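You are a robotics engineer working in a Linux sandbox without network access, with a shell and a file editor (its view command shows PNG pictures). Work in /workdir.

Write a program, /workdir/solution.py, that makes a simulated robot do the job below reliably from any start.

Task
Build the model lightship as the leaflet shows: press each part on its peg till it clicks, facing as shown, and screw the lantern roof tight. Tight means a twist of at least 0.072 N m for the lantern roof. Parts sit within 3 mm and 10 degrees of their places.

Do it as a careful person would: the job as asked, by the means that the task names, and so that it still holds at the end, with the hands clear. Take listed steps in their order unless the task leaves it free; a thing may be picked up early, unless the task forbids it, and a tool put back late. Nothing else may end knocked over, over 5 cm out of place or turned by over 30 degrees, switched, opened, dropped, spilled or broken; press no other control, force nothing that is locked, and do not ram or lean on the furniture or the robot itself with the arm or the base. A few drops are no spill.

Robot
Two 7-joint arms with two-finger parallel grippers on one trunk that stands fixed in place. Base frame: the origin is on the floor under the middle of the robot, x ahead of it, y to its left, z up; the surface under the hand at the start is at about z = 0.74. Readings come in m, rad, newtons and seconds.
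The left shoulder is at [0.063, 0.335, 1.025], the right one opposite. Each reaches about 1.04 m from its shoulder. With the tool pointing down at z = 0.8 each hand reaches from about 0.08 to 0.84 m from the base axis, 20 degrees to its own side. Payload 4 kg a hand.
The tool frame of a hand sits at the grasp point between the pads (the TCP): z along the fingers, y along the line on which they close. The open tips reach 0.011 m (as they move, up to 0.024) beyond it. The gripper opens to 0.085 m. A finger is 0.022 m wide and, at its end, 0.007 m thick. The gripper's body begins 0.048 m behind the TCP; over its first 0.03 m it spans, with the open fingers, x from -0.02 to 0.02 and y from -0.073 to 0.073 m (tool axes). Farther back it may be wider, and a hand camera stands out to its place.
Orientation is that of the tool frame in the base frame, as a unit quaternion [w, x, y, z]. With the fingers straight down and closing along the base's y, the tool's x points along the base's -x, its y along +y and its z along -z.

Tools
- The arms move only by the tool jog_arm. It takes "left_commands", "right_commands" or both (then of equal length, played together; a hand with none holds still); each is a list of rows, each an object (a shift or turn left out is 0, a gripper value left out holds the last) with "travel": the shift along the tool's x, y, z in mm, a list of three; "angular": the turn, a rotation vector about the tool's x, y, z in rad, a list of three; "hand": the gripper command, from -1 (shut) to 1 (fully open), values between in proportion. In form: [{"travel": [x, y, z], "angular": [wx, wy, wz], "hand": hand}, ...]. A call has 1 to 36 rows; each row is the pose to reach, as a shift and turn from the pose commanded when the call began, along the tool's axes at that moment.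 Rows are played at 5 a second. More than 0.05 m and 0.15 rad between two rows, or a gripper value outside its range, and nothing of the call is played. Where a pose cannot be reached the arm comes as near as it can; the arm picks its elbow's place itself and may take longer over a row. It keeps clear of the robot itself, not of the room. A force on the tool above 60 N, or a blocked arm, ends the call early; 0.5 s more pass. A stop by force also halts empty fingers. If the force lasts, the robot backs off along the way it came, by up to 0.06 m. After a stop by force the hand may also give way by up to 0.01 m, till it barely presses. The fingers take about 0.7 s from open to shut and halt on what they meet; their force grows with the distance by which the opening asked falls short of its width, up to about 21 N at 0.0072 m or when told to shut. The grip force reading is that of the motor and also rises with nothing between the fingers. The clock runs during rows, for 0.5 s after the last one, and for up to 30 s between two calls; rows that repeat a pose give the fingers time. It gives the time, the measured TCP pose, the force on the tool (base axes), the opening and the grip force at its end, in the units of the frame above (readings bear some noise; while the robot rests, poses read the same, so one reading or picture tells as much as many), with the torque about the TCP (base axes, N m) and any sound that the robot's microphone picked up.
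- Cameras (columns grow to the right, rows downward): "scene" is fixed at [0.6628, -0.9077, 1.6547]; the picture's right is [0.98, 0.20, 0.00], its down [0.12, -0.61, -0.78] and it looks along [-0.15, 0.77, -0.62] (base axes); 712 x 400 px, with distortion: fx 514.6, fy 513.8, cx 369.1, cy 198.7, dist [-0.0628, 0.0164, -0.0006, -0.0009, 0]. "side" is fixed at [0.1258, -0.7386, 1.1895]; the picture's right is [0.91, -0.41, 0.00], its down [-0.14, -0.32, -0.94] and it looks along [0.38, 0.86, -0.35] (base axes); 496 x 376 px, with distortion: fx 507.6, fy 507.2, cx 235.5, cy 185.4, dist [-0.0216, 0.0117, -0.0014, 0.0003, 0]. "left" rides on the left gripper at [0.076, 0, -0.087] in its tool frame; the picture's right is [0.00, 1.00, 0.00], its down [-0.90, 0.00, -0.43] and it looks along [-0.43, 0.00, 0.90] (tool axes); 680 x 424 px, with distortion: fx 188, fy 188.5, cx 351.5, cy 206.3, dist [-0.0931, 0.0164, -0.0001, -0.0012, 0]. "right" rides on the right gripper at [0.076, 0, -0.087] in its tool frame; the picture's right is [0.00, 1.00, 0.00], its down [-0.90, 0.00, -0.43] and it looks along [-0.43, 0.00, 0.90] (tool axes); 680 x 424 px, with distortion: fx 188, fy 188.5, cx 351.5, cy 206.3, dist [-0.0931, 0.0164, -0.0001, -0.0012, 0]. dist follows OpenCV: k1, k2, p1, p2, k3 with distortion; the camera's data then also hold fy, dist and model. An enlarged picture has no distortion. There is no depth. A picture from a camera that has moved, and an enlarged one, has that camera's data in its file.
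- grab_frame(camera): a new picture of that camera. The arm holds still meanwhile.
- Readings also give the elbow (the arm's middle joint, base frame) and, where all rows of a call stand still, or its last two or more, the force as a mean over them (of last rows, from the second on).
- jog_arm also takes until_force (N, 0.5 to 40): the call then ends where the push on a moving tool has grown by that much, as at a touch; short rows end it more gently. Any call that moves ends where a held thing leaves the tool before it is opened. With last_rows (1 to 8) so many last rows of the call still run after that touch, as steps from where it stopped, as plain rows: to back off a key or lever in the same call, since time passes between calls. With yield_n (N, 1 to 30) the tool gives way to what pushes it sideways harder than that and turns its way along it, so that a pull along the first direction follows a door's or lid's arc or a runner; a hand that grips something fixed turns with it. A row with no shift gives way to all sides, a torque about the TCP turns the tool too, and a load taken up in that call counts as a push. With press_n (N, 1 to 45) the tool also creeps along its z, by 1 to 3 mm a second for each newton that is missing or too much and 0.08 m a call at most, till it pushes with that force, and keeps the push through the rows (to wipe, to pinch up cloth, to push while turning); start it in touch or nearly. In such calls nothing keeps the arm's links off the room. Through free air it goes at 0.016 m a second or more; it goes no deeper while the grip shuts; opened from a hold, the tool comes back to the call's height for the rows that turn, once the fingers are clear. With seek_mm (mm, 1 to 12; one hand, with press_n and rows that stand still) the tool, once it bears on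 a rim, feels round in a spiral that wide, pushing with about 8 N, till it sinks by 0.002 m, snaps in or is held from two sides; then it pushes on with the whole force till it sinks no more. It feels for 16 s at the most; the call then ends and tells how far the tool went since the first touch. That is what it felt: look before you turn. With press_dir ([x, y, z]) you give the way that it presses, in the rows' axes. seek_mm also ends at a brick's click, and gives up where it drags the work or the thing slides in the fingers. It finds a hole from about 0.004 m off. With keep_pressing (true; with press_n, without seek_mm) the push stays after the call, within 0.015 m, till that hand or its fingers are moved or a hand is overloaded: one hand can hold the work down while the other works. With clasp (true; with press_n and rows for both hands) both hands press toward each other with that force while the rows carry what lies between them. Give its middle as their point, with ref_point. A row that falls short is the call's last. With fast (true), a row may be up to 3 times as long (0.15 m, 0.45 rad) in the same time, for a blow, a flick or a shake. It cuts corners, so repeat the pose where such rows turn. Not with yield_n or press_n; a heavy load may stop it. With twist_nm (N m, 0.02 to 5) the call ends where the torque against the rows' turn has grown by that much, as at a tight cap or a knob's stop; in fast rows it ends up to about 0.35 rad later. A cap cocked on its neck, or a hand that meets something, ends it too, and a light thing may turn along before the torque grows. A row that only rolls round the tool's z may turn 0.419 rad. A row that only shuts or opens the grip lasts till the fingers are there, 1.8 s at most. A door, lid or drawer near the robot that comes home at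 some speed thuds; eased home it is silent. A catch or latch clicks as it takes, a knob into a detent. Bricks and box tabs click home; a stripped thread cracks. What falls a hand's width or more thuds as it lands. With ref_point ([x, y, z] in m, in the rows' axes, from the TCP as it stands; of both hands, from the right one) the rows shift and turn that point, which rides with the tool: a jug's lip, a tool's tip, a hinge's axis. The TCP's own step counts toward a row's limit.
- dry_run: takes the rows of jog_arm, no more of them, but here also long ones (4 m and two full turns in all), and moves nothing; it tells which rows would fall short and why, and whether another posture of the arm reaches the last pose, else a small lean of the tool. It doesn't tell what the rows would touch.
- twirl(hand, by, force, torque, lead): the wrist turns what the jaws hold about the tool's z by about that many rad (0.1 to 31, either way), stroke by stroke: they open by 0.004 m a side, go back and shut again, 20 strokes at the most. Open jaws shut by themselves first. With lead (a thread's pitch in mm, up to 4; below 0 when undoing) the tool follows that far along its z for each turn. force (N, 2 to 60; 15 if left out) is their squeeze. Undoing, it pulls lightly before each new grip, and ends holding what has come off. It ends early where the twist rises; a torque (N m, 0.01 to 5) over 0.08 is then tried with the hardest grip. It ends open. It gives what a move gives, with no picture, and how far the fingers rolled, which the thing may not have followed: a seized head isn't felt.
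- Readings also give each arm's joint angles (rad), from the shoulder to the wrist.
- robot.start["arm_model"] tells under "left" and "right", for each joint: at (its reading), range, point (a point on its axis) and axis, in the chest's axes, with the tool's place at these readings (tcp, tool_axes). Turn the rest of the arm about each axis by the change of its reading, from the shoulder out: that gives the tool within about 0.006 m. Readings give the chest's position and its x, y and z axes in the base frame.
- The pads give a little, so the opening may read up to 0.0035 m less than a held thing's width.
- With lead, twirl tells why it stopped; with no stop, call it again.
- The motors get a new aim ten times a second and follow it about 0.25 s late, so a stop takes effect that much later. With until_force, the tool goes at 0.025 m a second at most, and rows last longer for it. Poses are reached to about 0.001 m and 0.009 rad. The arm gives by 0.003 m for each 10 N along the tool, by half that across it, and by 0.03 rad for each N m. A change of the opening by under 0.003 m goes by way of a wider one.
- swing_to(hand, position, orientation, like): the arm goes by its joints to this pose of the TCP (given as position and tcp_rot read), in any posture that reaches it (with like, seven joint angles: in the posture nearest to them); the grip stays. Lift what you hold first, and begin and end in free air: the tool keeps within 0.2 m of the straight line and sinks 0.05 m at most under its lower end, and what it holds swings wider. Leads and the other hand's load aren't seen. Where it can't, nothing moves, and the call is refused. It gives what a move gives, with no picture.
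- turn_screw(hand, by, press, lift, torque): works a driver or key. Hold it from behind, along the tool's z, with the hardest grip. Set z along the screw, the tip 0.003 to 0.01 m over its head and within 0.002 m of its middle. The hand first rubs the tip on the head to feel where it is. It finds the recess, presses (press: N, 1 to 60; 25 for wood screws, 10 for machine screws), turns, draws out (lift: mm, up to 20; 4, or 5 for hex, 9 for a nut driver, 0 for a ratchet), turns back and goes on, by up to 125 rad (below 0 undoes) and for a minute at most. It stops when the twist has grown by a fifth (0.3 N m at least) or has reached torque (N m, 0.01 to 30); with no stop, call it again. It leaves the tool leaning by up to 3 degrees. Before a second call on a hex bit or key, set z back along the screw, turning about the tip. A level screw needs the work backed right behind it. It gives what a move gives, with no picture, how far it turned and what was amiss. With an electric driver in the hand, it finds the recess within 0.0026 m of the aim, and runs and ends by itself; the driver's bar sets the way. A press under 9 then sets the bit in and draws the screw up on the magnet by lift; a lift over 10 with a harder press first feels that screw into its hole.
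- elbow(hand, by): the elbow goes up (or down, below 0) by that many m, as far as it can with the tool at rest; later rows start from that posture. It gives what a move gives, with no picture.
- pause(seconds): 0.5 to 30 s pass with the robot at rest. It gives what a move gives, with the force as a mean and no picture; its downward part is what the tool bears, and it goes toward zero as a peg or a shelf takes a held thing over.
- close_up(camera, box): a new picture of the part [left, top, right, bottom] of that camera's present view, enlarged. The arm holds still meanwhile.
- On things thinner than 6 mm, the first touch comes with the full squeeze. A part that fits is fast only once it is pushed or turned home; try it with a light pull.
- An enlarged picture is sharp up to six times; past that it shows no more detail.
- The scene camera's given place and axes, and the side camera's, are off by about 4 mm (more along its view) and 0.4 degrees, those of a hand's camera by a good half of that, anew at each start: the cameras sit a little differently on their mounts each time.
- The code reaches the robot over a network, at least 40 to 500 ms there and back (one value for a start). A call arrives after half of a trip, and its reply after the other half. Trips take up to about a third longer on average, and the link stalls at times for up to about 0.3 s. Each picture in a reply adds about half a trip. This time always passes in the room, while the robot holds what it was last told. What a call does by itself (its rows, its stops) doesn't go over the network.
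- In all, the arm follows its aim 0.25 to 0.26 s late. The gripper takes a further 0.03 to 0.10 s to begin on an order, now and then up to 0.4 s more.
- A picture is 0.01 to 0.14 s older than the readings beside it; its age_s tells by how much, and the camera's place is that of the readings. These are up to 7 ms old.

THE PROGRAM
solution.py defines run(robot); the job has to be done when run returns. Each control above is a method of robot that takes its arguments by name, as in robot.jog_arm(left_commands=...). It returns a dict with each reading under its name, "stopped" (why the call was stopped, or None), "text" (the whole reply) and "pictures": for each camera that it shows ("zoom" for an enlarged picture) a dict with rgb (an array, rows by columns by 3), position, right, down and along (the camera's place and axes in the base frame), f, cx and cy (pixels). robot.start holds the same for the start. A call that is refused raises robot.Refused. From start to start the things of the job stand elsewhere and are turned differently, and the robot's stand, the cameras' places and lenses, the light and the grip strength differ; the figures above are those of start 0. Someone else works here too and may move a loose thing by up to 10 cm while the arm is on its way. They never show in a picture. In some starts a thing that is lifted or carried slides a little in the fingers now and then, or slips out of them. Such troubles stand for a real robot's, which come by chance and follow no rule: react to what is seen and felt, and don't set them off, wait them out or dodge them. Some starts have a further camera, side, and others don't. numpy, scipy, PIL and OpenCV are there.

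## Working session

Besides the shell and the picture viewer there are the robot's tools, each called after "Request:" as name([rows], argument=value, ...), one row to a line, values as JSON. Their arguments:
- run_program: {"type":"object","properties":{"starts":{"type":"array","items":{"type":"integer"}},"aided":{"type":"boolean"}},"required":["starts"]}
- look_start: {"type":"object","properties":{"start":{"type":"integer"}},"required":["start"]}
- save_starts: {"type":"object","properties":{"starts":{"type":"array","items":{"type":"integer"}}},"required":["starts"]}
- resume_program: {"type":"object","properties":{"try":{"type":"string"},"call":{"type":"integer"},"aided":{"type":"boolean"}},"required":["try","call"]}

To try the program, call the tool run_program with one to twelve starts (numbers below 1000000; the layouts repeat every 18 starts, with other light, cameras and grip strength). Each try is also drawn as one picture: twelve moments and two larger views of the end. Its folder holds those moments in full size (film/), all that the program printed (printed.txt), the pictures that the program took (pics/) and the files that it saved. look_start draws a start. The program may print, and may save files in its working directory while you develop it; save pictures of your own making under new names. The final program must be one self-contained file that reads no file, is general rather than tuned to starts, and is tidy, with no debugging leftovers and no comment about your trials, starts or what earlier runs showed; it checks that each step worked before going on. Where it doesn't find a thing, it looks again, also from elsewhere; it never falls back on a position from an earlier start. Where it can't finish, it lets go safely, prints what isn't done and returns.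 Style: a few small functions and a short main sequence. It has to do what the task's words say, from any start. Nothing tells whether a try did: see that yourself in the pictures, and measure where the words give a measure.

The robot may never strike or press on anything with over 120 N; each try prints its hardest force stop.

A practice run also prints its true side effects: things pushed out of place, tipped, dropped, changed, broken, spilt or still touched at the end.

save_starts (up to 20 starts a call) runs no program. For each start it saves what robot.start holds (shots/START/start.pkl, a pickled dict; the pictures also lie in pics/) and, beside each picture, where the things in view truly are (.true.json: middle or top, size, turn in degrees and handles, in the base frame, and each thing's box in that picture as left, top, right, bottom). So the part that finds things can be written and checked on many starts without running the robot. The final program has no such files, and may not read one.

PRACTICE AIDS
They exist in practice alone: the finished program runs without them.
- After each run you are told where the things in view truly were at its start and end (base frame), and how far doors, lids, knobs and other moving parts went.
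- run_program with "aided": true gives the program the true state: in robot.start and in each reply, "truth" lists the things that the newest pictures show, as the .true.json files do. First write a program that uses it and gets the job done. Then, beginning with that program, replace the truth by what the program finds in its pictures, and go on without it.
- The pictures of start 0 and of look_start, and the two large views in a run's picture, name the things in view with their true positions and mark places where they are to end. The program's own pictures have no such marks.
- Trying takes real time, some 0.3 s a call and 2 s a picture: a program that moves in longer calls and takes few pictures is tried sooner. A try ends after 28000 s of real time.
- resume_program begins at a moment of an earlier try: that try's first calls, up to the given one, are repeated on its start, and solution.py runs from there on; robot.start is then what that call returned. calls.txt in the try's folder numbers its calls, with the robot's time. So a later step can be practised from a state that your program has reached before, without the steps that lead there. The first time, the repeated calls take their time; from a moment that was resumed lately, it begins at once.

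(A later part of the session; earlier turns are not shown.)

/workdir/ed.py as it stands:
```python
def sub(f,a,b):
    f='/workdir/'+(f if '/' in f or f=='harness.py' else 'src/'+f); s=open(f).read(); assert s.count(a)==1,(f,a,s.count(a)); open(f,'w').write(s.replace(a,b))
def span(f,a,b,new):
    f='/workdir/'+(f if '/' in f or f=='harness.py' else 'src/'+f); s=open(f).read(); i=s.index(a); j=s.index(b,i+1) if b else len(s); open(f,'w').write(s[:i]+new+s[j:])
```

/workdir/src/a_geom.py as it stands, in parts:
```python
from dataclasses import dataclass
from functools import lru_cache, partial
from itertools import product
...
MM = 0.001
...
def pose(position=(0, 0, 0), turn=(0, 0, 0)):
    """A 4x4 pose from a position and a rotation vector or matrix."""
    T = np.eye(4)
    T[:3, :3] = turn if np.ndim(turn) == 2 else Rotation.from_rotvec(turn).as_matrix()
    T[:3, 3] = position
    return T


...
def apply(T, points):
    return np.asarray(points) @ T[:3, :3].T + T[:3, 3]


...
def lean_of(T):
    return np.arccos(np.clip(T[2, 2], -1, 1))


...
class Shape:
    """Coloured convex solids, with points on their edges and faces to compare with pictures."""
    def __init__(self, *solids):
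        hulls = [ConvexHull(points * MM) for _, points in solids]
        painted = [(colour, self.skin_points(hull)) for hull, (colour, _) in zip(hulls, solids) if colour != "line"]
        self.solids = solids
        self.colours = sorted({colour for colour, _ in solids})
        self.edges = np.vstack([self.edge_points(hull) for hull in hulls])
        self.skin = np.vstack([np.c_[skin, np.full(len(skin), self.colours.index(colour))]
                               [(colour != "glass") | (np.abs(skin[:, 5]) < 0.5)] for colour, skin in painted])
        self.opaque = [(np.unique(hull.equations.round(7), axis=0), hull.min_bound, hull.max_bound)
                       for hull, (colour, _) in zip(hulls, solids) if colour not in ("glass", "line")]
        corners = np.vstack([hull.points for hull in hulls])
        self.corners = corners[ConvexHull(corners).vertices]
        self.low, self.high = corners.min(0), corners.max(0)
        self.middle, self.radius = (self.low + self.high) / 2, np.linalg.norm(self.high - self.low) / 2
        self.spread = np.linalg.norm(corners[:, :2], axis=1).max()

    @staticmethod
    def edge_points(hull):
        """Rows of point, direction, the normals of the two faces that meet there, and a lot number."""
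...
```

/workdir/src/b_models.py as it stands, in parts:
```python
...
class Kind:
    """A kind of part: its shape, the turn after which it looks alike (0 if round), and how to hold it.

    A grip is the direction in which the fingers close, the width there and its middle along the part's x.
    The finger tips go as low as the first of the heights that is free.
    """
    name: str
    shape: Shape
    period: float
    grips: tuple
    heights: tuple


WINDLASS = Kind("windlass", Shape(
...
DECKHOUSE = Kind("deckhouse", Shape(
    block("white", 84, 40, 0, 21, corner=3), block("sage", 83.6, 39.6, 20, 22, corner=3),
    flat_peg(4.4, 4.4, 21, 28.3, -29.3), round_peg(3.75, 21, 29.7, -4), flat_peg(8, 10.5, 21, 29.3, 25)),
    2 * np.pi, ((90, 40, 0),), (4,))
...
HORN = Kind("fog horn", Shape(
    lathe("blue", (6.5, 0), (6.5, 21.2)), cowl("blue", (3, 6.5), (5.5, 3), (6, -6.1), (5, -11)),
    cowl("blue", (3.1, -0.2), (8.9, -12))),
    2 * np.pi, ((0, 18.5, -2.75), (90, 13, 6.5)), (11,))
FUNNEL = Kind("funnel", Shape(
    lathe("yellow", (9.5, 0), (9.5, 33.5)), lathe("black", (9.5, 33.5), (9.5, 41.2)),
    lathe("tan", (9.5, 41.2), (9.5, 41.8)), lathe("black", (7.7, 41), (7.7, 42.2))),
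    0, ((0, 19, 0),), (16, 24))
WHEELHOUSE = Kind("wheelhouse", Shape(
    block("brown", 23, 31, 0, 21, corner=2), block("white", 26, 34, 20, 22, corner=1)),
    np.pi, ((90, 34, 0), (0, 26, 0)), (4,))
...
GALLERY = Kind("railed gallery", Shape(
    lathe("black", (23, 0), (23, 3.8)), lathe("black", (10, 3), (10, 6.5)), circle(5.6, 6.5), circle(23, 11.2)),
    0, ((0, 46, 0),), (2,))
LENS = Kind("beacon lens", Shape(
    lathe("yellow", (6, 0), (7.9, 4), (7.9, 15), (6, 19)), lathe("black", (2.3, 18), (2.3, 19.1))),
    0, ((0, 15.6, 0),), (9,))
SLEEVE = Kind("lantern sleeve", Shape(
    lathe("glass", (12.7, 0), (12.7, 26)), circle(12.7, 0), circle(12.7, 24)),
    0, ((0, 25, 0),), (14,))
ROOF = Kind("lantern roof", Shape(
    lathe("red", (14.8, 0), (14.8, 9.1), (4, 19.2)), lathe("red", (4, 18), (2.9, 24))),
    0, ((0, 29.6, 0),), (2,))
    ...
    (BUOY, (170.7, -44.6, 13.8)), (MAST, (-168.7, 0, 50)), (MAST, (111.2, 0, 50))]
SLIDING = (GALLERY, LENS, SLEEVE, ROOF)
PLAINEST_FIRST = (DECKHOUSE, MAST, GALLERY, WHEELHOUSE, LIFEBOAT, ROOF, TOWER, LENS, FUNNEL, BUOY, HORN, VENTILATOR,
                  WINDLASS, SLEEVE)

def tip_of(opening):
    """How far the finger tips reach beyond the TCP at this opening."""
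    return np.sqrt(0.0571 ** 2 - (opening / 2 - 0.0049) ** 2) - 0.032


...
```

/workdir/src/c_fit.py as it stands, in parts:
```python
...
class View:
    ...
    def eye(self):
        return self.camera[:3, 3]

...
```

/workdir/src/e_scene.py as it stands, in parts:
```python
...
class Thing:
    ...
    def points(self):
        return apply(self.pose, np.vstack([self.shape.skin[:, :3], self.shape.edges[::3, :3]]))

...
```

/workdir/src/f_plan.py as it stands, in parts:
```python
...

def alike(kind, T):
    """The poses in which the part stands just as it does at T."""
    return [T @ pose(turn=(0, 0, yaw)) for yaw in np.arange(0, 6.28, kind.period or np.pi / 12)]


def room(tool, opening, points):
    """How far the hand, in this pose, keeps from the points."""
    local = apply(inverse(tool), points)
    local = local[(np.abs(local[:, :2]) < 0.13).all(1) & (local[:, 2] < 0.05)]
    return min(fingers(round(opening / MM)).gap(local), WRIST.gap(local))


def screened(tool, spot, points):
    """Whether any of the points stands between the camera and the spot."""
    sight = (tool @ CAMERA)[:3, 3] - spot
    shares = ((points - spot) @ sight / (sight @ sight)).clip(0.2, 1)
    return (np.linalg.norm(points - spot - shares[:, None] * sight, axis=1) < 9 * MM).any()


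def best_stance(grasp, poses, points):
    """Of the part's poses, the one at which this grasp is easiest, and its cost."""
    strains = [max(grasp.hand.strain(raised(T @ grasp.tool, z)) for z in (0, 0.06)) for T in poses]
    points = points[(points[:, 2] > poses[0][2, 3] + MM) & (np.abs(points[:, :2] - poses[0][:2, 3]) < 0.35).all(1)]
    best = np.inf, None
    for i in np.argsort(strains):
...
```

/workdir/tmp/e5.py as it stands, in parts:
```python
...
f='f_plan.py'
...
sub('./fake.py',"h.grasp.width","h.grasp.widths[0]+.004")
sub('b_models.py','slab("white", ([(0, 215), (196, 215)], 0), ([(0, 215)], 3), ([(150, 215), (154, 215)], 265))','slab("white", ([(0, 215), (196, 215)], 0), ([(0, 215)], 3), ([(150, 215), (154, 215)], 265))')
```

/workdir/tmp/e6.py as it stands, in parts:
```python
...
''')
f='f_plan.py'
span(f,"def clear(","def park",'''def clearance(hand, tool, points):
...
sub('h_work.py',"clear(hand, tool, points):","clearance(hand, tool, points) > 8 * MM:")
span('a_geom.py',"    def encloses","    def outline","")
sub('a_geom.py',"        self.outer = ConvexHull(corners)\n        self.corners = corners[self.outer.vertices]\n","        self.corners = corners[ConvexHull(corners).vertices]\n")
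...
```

```bash
cd /workdir; export OMP_NUM_THREADS=1 OPENBLAS_NUM_THREADS=1; python - <<'E'
exec(open('ed.py').read())
# geometry
sub('a_geom.py','from dataclasses import dataclass\n','from dataclasses import dataclass, replace\n')
sub('a_geom.py','''        self.spread = np.linalg.norm(corners[:, :2], axis=1).max()
''','''        self.spread = np.linalg.norm(corners[:, :2], axis=1).max()
        self.centre = np.average([hull.points.mean(0) for hull in hulls], 0, [hull.volume for hull in hulls])
        self.grain = max(2 * MM, min(self.spread / 9, np.min(self.high - self.low) / 5))
''')
sub('b_models.py','''    The finger tips go as low as the first of the heights that is free.
''','''    The finger tips go as low as the first of the heights that is free. A fallen part is a kind of its own,
    whose top leans over toward its x by that angle.
''')
sub('b_models.py','''    heights: tuple
''','''    heights: tuple
    lean: float = 0.0
''')
sub('b_models.py','''SLIDING = (GALLERY, LENS, SLEEVE, ROOF)
''','''SLIDING = (GALLERY, LENS, SLEEVE)
CROWNS = {HORN: (3, 0, 31), FUNNEL: (0, 0, 42), WHEELHOUSE: (0, 0, 22)}
DECKHOUSE_ROOF = replace(DECKHOUSE, grips=((90, 17, -4),), heights=(27,))
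''')
sub('b_models.py','''def tip_of(opening):''','''def alike(kind, T):
    """The poses in which the part stands just as it does at T."""
    return [T @ pose(turn=(0, 0, yaw)) for yaw in np.arange(0, 6.28, kind.period or np.pi / 12)]


@lru_cache(maxsize=None)
def fallen(kind):
    """A kind for each of the other ways in which the part can lie still."""
    planes = ConvexHull(kind.shape.corners - kind.shape.centre).equations
    kinds, known = [], [(0, 0, 1), (0, 0, -1 if kind in (LENS, SLEEVE) else 1)]
    for plane in planes[np.argsort(-planes[:, 3])]:
        up, height = -plane[:3], -plane[3]
        if (planes @ [*(-height * up), 1]).max() < 1e-6 and np.max(known @ up) < 0.9:
            known += [apply(T, up) for T in alike(kind, np.eye(4))]
            across = np.cross(up, [0, 0, 1]) + [0, 1e-4, 0]
            turn = np.array([np.cross(across, up), across, up * np.linalg.norm(across)]) / np.linalg.norm(across)
            rest = pose(([0, 0, height] - turn @ kind.shape.centre) / MM, turn)
            shape = Shape(*[(colour, apply(rest, points)) for colour, points in kind.shape.solids])
            width = np.ptp(shape.skin[np.abs(shape.skin[:, 0]) < 9 * MM, 1]) / MM
            kinds.append(Kind(kind.name, shape, 2 * np.pi, ((90, width, 0),), (2,), lean_of(rest)))
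    return kinds


def tip_of(opening):''')
span('f_plan.py','def alike(kind, T):','def room(','')
E
cat > tmp/a.py <<'E'
exec(open('dev.py').read())
for k in PLAINEST_FIRST:
    print(k.name,(k.shape.centre*1e3).round(1),round(k.shape.grain*1e3,1),[(round(np.degrees(f.lean)),round(f.grips[0][1]),round(f.shape.high[2]*1e3),round(f.shape.low[2]*1e3,1)) for f in fallen(k)])
E
python tmp/a.py
```

```text
deckhouse [ 0.1 -0.  14.8] 5.1 [(179, 40, 30, np.float64(-0.0)), (90, 84, 40, np.float64(0.0)), (90, 84, 40, np.float64(0.0)), (90, 40, 84, np.float64(0.0)), (90, 40, 84, np.float64(0.0))]
mast [-0.   0.  37.2] 2.0 [(91, 6, 14, np.float64(-0.0)), (180, 14, 108, np.float64(-0.0))]
railed gallery [-0.   0.   2.3] 2.2 [(180, 46, 11, np.float64(0.0)), (90, 46, 46, np.float64(-0.0))]
wheelhouse [-0.   0.  14.8] 2.3 [(180, 34, 22, np.float64(0.0)), (86, 34, 26, np.float64(0.0)), (86, 26, 34, np.float64(-0.0))]
lifeboat [0.  0.  9.2] 2.5 [(180, 15, 15, np.float64(0.0)), (83, 45, 15, np.float64(0.0)), (67, 16, 41, np.float64(-0.0))]
lantern roof [-0.   0.   9.7] 2.0 [(128, 29, 29, np.float64(-0.0)), (180, 30, 24, np.float64(0.0))]
light tower [-0.   0.  36.1] 2.0 [(94, 27, 30, np.float64(-0.0)), (180, 30, 107, np.float64(0.0))]
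beacon lens [-0.   0.   9.5] 2.0 [(90, 16, 16, np.float64(-0.0))]
funnel [-0.  -0.  21.3] 2.0 [(90, 19, 19, np.float64(-0.0)), (180, 19, 42, np.float64(0.0))]
buoy [-0.  -0.  13.3] 2.0 [(106, 18, 20, np.float64(-0.0)), (180, 18, 32, np.float64(0.0))]
fog horn [-2.  -0.  18.4] 2.0 [(90, 20, 17, np.float64(-0.0)), (90, 20, 17, np.float64(-0.0)), (90, 18, 18, np.float64(0.0)), (90, 17, 18, np.float64(0.0)), (70, 21, 21, np.float64(-0.0)), (70, 21, 21, np.float64(0.0))]
ventilator [ 0.3 -0.  17.8] 2.0 [(90, 16, 16, np.float64(-0.0)), (90, 16, 16, np.float64(-0.0)), (90, 16, 14, np.float64(-0.0)), (90, 16, 14, np.float64(0.0)), (80, 17, 17, np.float64(-0.0)), (80, 17, 17, np.float64(-0.0))]
windlass [-0.   0.   9.1] 2.0 [(112, 24, 19, np.float64(-0.0)), (174, 24, 21, np.float64(0.0)), (90, 16, 24, np.float64(0.0))]
lantern sleeve [-0.  0. 13.] 2.0 [(90, 25, 25, np.float64(-0.0))]
```

```bash
cd /workdir; ls; wc -l src/*.py harness.py; cat mk.sh; cat src/a_geom.py
```

```text
allfake.sh
ba.py
cfg.json
colours.py
dev.py
ed.py
exp1.py
exp2.py
exp3.py
fake.py
fit3.py
fit3b.py
fithull.py
fithull2.py
fitparts.py
harness.py
lay.py
lib0.py
mk.sh
mkfound.py
mont.py
pads.py
pfit.py
pics
runfake.py
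runs
short.sh
shots
solution.py
src
src_old1
src_old2
start0
tground.py
tmp
tplan.py
tsearch.py
v
  169 src/a_geom.py
  159 src/b_models.py
  272 src/c_fit.py
  156 src/d_hand.py
  135 src/e_scene.py
  138 src/f_plan.py
   76 src/g_look.py
  177 src/h_work.py
   33 src/z_main.py
   90 harness.py
 1405 total
cd /workdir; cat src/*.py harness.py > solution.py; echo "${1:-{\}}" > cfg.json; cat cfg.json; python -c "import solution"
from dataclasses import dataclass, replace
from functools import lru_cache, partial
from itertools import product
from operator import attrgetter, itemgetter

import cv2
import numpy as np
from scipy.spatial import ConvexHull, cKDTree
from scipy.spatial.transform import Rotation

MM = 0.001
TABLE = 0.74


# ---------------------------------------------------------------- poses

def pose(position=(0, 0, 0), turn=(0, 0, 0)):
    """A 4x4 pose from a position and a rotation vector or matrix."""
    T = np.eye(4)
    T[:3, :3] = turn if np.ndim(turn) == 2 else Rotation.from_rotvec(turn).as_matrix()
    T[:3, 3] = position
    return T


def upright(position, yaw=0.0):
    return pose(position, (0, 0, yaw))


def apply(T, points):
    return np.asarray(points) @ T[:3, :3].T + T[:3, 3]


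def inverse(T):
    return pose(-T[:3, :3].T @ T[:3, 3], T[:3, :3].T)


def rotvec(T):
    return Rotation.from_matrix(T[:3, :3]).as_rotvec()


def yaw_of(T):
    return np.arctan2(T[1, 0], T[0, 0])


def lean_of(T):
    return np.arccos(np.clip(T[2, 2], -1, 1))


def wrap(angle, period=2 * np.pi):
    return (angle + period / 2) % period - period / 2


def nudged(T, step):
    """T shifted by step[:3] and turned about its own origin by step[3:] (base axes)."""
    return pose(T[:3, 3] + step[:3], pose(turn=step[3:])[:3, :3] @ T[:3, :3])


# ---------------------------------------------------------------- shapes (sizes in mm)

def lathe(colour, *profile, at=(0, 0, 0), axis="z", sides=32):
    """A convex solid of revolution from (radius, height) pairs."""
    a = np.arange(sides) * 2 * np.pi / sides
    points = np.vstack([np.c_[r * np.cos(a), r * np.sin(a), np.full(sides, h)] for r, h in profile])
    return colour, np.roll(points, {"z": 0, "x": 1, "y": 2}[axis], axis=1) + at


def circle(radius, z):
    """A mere line: the rim of a hole, a band or a rail."""
    return lathe("line", (radius, z), (radius, z + 0.01))


def block(colour, length, width, low, high, at=(0, 0), corner=0.0, bevel=0.0):
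    """A box with rounded upright corners and a bevelled top."""
    a = np.concatenate([np.linspace(0, np.pi / 2, 5) + k * np.pi / 2 for k in range(4)])
    signs = np.repeat([[1, 1], [-1, 1], [-1, -1], [1, -1]], 5, axis=0)
    rings = [np.c_[signs * (np.array([length, width]) / 2 - corner - inset) + corner * np.c_[np.cos(a), np.sin(a)] + at,
                   np.full(20, z)] for inset, z in ((0, low), (0, high - bevel), (bevel, high))]
    return colour, np.vstack(rings)


def slab(colour, *layers):
    """A convex solid through (half outline, height) layers, mirrored about its long axis."""
    return colour, np.array([(x, side * y, z) for outline, z in layers for x, y in outline for side in (1, -1)], float)


def shifted(solids, offset):
    return [(colour, points + offset) for colour, points in solids]


def thinned(rows, most):
    return rows if len(rows) <= most else rows[np.linspace(0, len(rows) - 1, most).astype(int)]


class Shape:
    """Coloured convex solids, with points on their edges and faces to compare with pictures."""

    def __init__(self, *solids):
        hulls = [ConvexHull(points * MM) for _, points in solids]
        painted = [(colour, self.skin_points(hull)) for hull, (colour, _) in zip(hulls, solids) if colour != "line"]
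        self.solids = solids
        self.colours = sorted({colour for colour, _ in solids})
        self.edges = np.vstack([self.edge_points(hull) for hull in hulls])
        self.skin = np.vstack([np.c_[skin, np.full(len(skin), self.colours.index(colour))]
                               [(colour != "glass") | (np.abs(skin[:, 5]) < 0.5)] for colour, skin in painted])
        self.opaque = [(np.unique(hull.equations.round(7), axis=0), hull.min_bound, hull.max_bound)
                       for hull, (colour, _) in zip(hulls, solids) if colour not in ("glass", "line")]
        corners = np.vstack([hull.points for hull in hulls])
        self.corners = corners[ConvexHull(corners).vertices]
        self.low, self.high = corners.min(0), corners.max(0)
        self.middle, self.radius = (self.low + self.high) / 2, np.linalg.norm(self.high - self.low) / 2
        self.spread = np.linalg.norm(corners[:, :2], axis=1).max()
        self.centre = np.average([hull.points.mean(0) for hull in hulls], 0, [hull.volume for hull in hulls])
        self.grain = max(2 * MM, min(self.spread / 9, np.min(self.high - self.low) / 5))

    @staticmethod
    def edge_points(hull):
        """Rows of point, direction, the normals of the two faces that meet there, and a lot number."""
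        face, corner = np.nonzero(hull.neighbors > np.arange(len(hull.neighbors))[:, None])
        normals = np.c_[hull.equations[face, :3], hull.equations[hull.neighbors[face, corner], :3]]
        a, b = (hull.points[hull.simplices[face, (corner + k) % 3]] for k in (1, 2))
        length = np.linalg.norm(b - a, axis=1)
        counts = np.ceil(length / MM).astype(int) * (np.sum(normals[:, :3] * normals[:, 3:], axis=1) < 0.9999)
        i = np.repeat(np.arange(len(counts)), counts)
        share = (np.arange(len(i)) - (counts.cumsum() - counts)[i] + 0.5) / counts[i]
        lots = np.arange(len(i)) * 0.618 % 1 * MM * counts[i] / length[i]
        return np.c_[a[i] + (b - a)[i] * share[:, None], (b - a)[i] / length[i, None], normals[i], lots]

    @staticmethod
    def skin_points(hull):
        """Rows of point and normal, spread evenly over the faces."""
        corners = hull.points[hull.simplices]
        areas = np.linalg.norm(np.cross(corners[:, 1] - corners[:, 0], corners[:, 2] - corners[:, 0]), axis=1).cumsum()
        count = int(np.clip(areas[-1] / 2 / (2 * MM) ** 2, 8, 6000))
        faces = np.searchsorted(areas, (np.arange(count) + 0.5) / count * areas[-1])
        shares = np.random.default_rng(0).dirichlet([1, 1, 1], count)
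        return np.c_[np.einsum("nk,nkj->nj", shares, corners[faces]), hull.equations[faces, :3]]

    def hides(self, points, eye, grow=-0.2 * MM):
        """Which points lie in or behind this shape as seen from the eye (all in its own frame)."""
        hidden = np.zeros(len(points), bool)
        sight = eye - points + 1e-9
        for planes, low, high in self.opaque:
            ends = (low - MM - points) / sight, (high + MM - points) / sight
            near = np.flatnonzero(~hidden & (np.maximum(np.minimum(*ends).max(1), 0) < np.maximum(*ends).min(1)))
            rate = sight[near] @ planes[:, :3].T + 1e-12
            way = (grow - points[near] @ planes[:, :3].T - planes[:, 3]) / rate
            hidden[near] = np.where(rate < 0, way, 0).max(1).clip(0) < np.where(rate > 0, way, 1).min(1).clip(None, 1)
        return hidden

    def gap(self, points):
        """How near the points (in its own frame) come to this shape; below zero inside it."""
        gaps = [(points @ planes[:, :3].T + planes[:, 3]).max(1).min(initial=1.0) for planes, _, _ in self.opaque]
        return min(gaps, default=1.0)

    def outline(self, eye):
        """Points and directions on the outline and the sharp edges that face the eye."""
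        e = self.edges
        sight = eye - e[:, :3]
        front = [np.einsum("ij,ij->i", sight, e[:, k:k + 3]) > 0 for k in (6, 9)]
        sharp = np.einsum("ij,ij->i", e[:, 6:9], e[:, 9:12]) < 0.6
        e = e[(front[0] != front[1]) | (front[0] & sharp)]
        sight = eye - e[:, :3]
        return e[np.linalg.norm(np.cross(sight, e[:, 3:6]), axis=1) > e[:, 12] * np.linalg.norm(sight, axis=1), :6]

    def faces(self, eye):
        """Skin points that face the eye, about evenly spread in its picture."""
        sight = eye - self.skin[:, :3]
        facing = np.einsum("ij,ij->i", sight, self.skin[:, 3:6]) / np.linalg.norm(sight, axis=1)
        return self.skin[facing > 0.1 + 0.8 * (np.arange(len(facing)) * 0.618 % 1)]
```

```bash
cd /workdir; cat src/b_models.py
```

```text
# ---------------------------------------------------------------- the kit and the gripper (sizes in mm)

def round_peg(radius, low, high, x, y=0):
    return lathe("grey", (radius, low), (radius, high - 0.8), (radius - 0.7, high), at=(x, y, 0), sides=16)


def flat_peg(length, width, low, high, x, y=0):
    return block("grey", length, width, low, high, at=(x, y), bevel=0.7)


def cowl(colour, *profile):
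    return lathe(colour, *profile, axis="x", at=(0, 0, 25.55))


SHEER = np.c_[[-188.7, -183.7, -170.6, -150, -110, -50, 20, 70, 110, 145, 172, 189],
              [6.05, 17, 29.1, 37.1, 41.5, 42.9, 43, 39.9, 32.8, 23.2, 11.5, 2]]
DECK = np.c_[[-186.7, -182, -169.5, -149.5, -109.9, -50, 19.9, 69.8, 109.6, 144.3, 171.1, 187],
             [5.6, 15.8, 27.4, 35.1, 39.5, 40.9, 41, 37.9, 30.8, 21.3, 9.7, 0.9]]
HULL = Shape(
    block("black", 420.3, 134.4, 0, 10.5, corner=24.6, bevel=1.5), block("sea", 412.7, 126.3, 10, 13.8, corner=22),
    slab("red", (SHEER * [0.94, 0.84], 11), (SHEER, 49.9)), slab("wood", (DECK, 48), (DECK, 50)),
    round_peg(2.93, 50, 61.7, -168.7), round_peg(2.93, 50, 61.7, 111.2), round_peg(5.5, 50, 60.8, 24.5),
    round_peg(2.8, 13.8, 21.2, 170.7, -44.6), flat_peg(30, 9.8, 50, 57.8, -56), flat_peg(4.6, 9.3, 50, 56.7, 146.8),
    *[flat_peg(13.4, 4, 50, 55.3, -128.6, side * 19.9) for side in (1, -1)],
    *[flat_peg(4.4, 4.4, 50, 57.2, 71.8, side * 20.2) for side in (1, -1)])
LEAFLET = Shape(slab("white", ([(0, 215), (196, 215)], 0), ([(0, 215)], 3), ([(150, 215), (154, 215)], 265)))
RACK = Shape(block("wood", 90, 26, 0, 6))
BOAT = np.array([(end * x, y) for end in (1, -1) for x, y in ((22.4, 1.3), (19.1, 4.2), (12.3, 6.6), (4.5, 7.8))])


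@dataclass(frozen=True, eq=False)
class Kind:
    """A kind of part: its shape, the turn after which it looks alike (0 if round), and how to hold it.

    A grip is the direction in which the fingers close, the width there and its middle along the part's x.
    The finger tips go as low as the first of the heights that is free. A fallen part is a kind of its own,
    whose top leans over toward its x by that angle.
    """
    name: str
    shape: Shape
    period: float
    grips: tuple
    heights: tuple
    lean: float = 0.0


WINDLASS = Kind("windlass", Shape(
    block("black", 16, 24, 0, 10.4, corner=3),
    lathe("black", (5, -2.6), (6, -1.6), (6, 1.6), (5, 2.6), axis="y", at=(0, 0, 14.1)),
    lathe("black", (3.1, -11), (3.1, 11), axis="y", at=(0, 0, 14.1)),
    *[lathe("black", (1.2, end * 5.6), (5, end * 12), axis="y", at=(0, 0, 14.1)) for end in (1, -1)]),
    np.pi, ((0, 16, 0), (90, 24, 0)), (3,))
DECKHOUSE = Kind("deckhouse", Shape(
    block("white", 84, 40, 0, 21, corner=3), block("sage", 83.6, 39.6, 20, 22, corner=3),
    flat_peg(4.4, 4.4, 21, 28.3, -29.3), round_peg(3.75, 21, 29.7, -4), flat_peg(8, 10.5, 21, 29.3, 25)),
    2 * np.pi, ((90, 40, 0),), (4,))
VENTILATOR = Kind("ventilator", Shape(
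    lathe("white", (6.5, 0), (6.5, 21.7)), cowl("white", (3, -6.45), (5.45, -3), (6.2, 1.4), (5.2, 6.1)),
    cowl("white", (4.4, -4.3), (8, 7.1))),
    2 * np.pi, ((0, 13.6, 0.3), (90, 13, -8)), (11,))
LIFEBOAT = Kind("lifeboat", Shape(
    slab("orange", (BOAT * [0.76, 0.8], 0), (BOAT, 12.5), (BOAT * [0.82, 0.3], 15))),
    np.pi, ((90, 15.6, 0),), (3,))
HORN = Kind("fog horn", Shape(
    lathe("blue", (6.5, 0), (6.5, 21.2)), cowl("blue", (3, 6.5), (5.5, 3), (6, -6.1), (5, -11)),
    cowl("blue", (3.1, -0.2), (8.9, -12))),
    2 * np.pi, ((0, 18.5, -2.75), (90, 13, 6.5)), (11,))
FUNNEL = Kind("funnel", Shape(
    lathe("yellow", (9.5, 0), (9.5, 33.5)), lathe("black", (9.5, 33.5), (9.5, 41.2)),
    lathe("tan", (9.5, 41.2), (9.5, 41.8)), lathe("black", (7.7, 41), (7.7, 42.2))),
    0, ((0, 19, 0),), (16, 24))
WHEELHOUSE = Kind("wheelhouse", Shape(
    block("brown", 23, 31, 0, 21, corner=2), block("white", 26, 34, 20, 22, corner=1)),
    np.pi, ((90, 34, 0), (0, 26, 0)), (4,))
TOWER = Kind("light tower", Shape(
    lathe("red", (15.3, 0), (10.3, 69)), lathe("white", (13.35, 28), (11.97, 47)),
    lathe("grey", (4.85, 68), (4.85, 76)), lathe("grey", (1.95, 75), (1.95, 107))),
    0, ((0, 24.5, 0),), (40, 52))
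GALLERY = Kind("railed gallery", Shape(
    lathe("black", (23, 0), (23, 3.8)), lathe("black", (10, 3), (10, 6.5)), circle(5.6, 6.5), circle(23, 11.2)),
    0, ((0, 46, 0),), (2,))
LENS = Kind("beacon lens", Shape(
    lathe("yellow", (6, 0), (7.9, 4), (7.9, 15), (6, 19)), lathe("black", (2.3, 18), (2.3, 19.1))),
    0, ((0, 15.6, 0),), (9,))
SLEEVE = Kind("lantern sleeve", Shape(
    lathe("glass", (12.7, 0), (12.7, 26)), circle(12.7, 0), circle(12.7, 24)),
    0, ((0, 25, 0),), (14,))
ROOF = Kind("lantern roof", Shape(
    lathe("red", (14.8, 0), (14.8, 9.1), (4, 19.2)), lathe("red", (4, 18), (2.9, 24))),
    0, ((0, 29.6, 0),), (2,))
BUOY = Kind("buoy", Shape(
    lathe("green", (9, 0), (9, 10.7), (3, 27.6)), lathe("green", (2.9, 26), (2.9, 31.7))),
    0, ((0, 18, 0),), (3,))
MAST = Kind("mast", Shape(
    lathe("tan", (7, 0), (7, 17.6)), lathe("tan", (3.2, 17), (1.85, 107.7)), lathe("white", (6, 77.6), (6, 83.7))),
    0, ((0, 12, 0),), (66,))

# The leaflet's steps: a part and where its foot ends in the hull's frame. All parts face the bow.
STEPS = [
    (WINDLASS, (146.8, 0, 50)), (DECKHOUSE, (-56, 0, 50)),
    (VENTILATOR, (71.8, 20.2, 50)), (VENTILATOR, (71.8, -20.2, 50)),
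    (LIFEBOAT, (-128.6, 19.9, 50)), (LIFEBOAT, (-128.6, -19.9, 50)),
    (HORN, (-85.3, 0, 72)), (FUNNEL, (-60, 0, 72)), (WHEELHOUSE, (-31, 0, 72)), (TOWER, (24.5, 0, 50)),
    (GALLERY, (24.5, 0, 120)), (LENS, (24.5, 0, 126.8)), (SLEEVE, (24.5, 0, 124)), (ROOF, (24.5, 0, 150)),
    (BUOY, (170.7, -44.6, 13.8)), (MAST, (-168.7, 0, 50)), (MAST, (111.2, 0, 50))]
SLIDING = (GALLERY, LENS, SLEEVE)
CROWNS = {HORN: (3, 0, 31), FUNNEL: (0, 0, 42), WHEELHOUSE: (0, 0, 22)}
DECKHOUSE_ROOF = replace(DECKHOUSE, grips=((90, 17, -4),), heights=(27,))
PLAINEST_FIRST = (DECKHOUSE, MAST, GALLERY, WHEELHOUSE, LIFEBOAT, ROOF, TOWER, LENS, FUNNEL, BUOY, HORN, VENTILATOR,
                  WINDLASS, SLEEVE)


def alike(kind, T):
    """The poses in which the part stands just as it does at T."""
    return [T @ pose(turn=(0, 0, yaw)) for yaw in np.arange(0, 6.28, kind.period or np.pi / 12)]


@lru_cache(maxsize=None)
def fallen(kind):
    """A kind for each of the other ways in which the part can lie still."""
    planes = ConvexHull(kind.shape.corners - kind.shape.centre).equations
    kinds, known = [], [(0, 0, 1), (0, 0, -1 if kind in (LENS, SLEEVE) else 1)]
    for plane in planes[np.argsort(-planes[:, 3])]:
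        up, height = -plane[:3], -plane[3]
        if (planes @ [*(-height * up), 1]).max() < 1e-6 and np.max(known @ up) < 0.9:
            known += [apply(T, up) for T in alike(kind, np.eye(4))]
            across = np.cross(up, [0, 0, 1]) + [0, 1e-4, 0]
            turn = np.array([np.cross(across, up), across, up * np.linalg.norm(across)]) / np.linalg.norm(across)
            rest = pose(([0, 0, height] - turn @ kind.shape.centre) / MM, turn)
            shape = Shape(*[(colour, apply(rest, points)) for colour, points in kind.shape.solids])
            width = np.ptp(shape.skin[np.abs(shape.skin[:, 0]) < 9 * MM, 1]) / MM
            kinds.append(Kind(kind.name, shape, 2 * np.pi, ((90, width, 0),), (2,), lean_of(rest)))
    return kinds


def tip_of(opening):
    """How far the finger tips reach beyond the TCP at this opening."""
    return np.sqrt(0.0571 ** 2 - (opening / 2 - 0.0049) ** 2) - 0.032


@lru_cache(maxsize=None)
def fingers(opening_mm):
    """The fingers with their links, in the tool's frame."""
    w, tip = opening_mm / 2, tip_of(opening_mm * MM) / MM
    pad = (w, tip), (w + 8, tip), (w + 8, tip - 38), (w, tip - 38)
    knuckle = (w + 5, tip - 17), (w + 14, tip - 24), (w + 32, tip - 47), (w + 32, tip - 57), (w + 2, tip - 50)
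    links = (w + 2, tip - 42), (w + 14, tip - 40), (w + 32, tip - 50), (70, -90), (25, -90), (7, -77)
    return Shape(*[("black", np.array([(x, side * y, z) for x in (half, -half) for y, z in outline]))
                   for half, outline in ((11, pad), (13.5, knuckle), (19.5, links)) for side in (1, -1)])


PAD = [(side * (6 + 4.9 * np.cos(a)), 6 + 4.9 * np.sin(a)) for side in (1, -1) for a in np.linspace(0, np.pi / 2, 7)]
OPEN_PADS = Shape(*[("black", np.array([(x, side * y, z) for x, z in PAD + [(10.9, -26.4), (-10.9, -26.4)] for y in ys]))
                    for side in (1, -1) for ys in ((42.6, 44.1), (42.6, 49.25))])
WRIST = Shape(block("black", 62, 76, -150, -63, corner=15), lathe("white", (47, -360), (47, -125), sides=12),
              block("black", 38, 34, -125, -80, at=(82, 0)), block("black", 125, 40, -135, -108, at=(2, 0)),
              block("black", 30, 40, -135, -82, at=(-47, 0)), block("white", 60, 96, -170, -128, at=(56, 0)))
```

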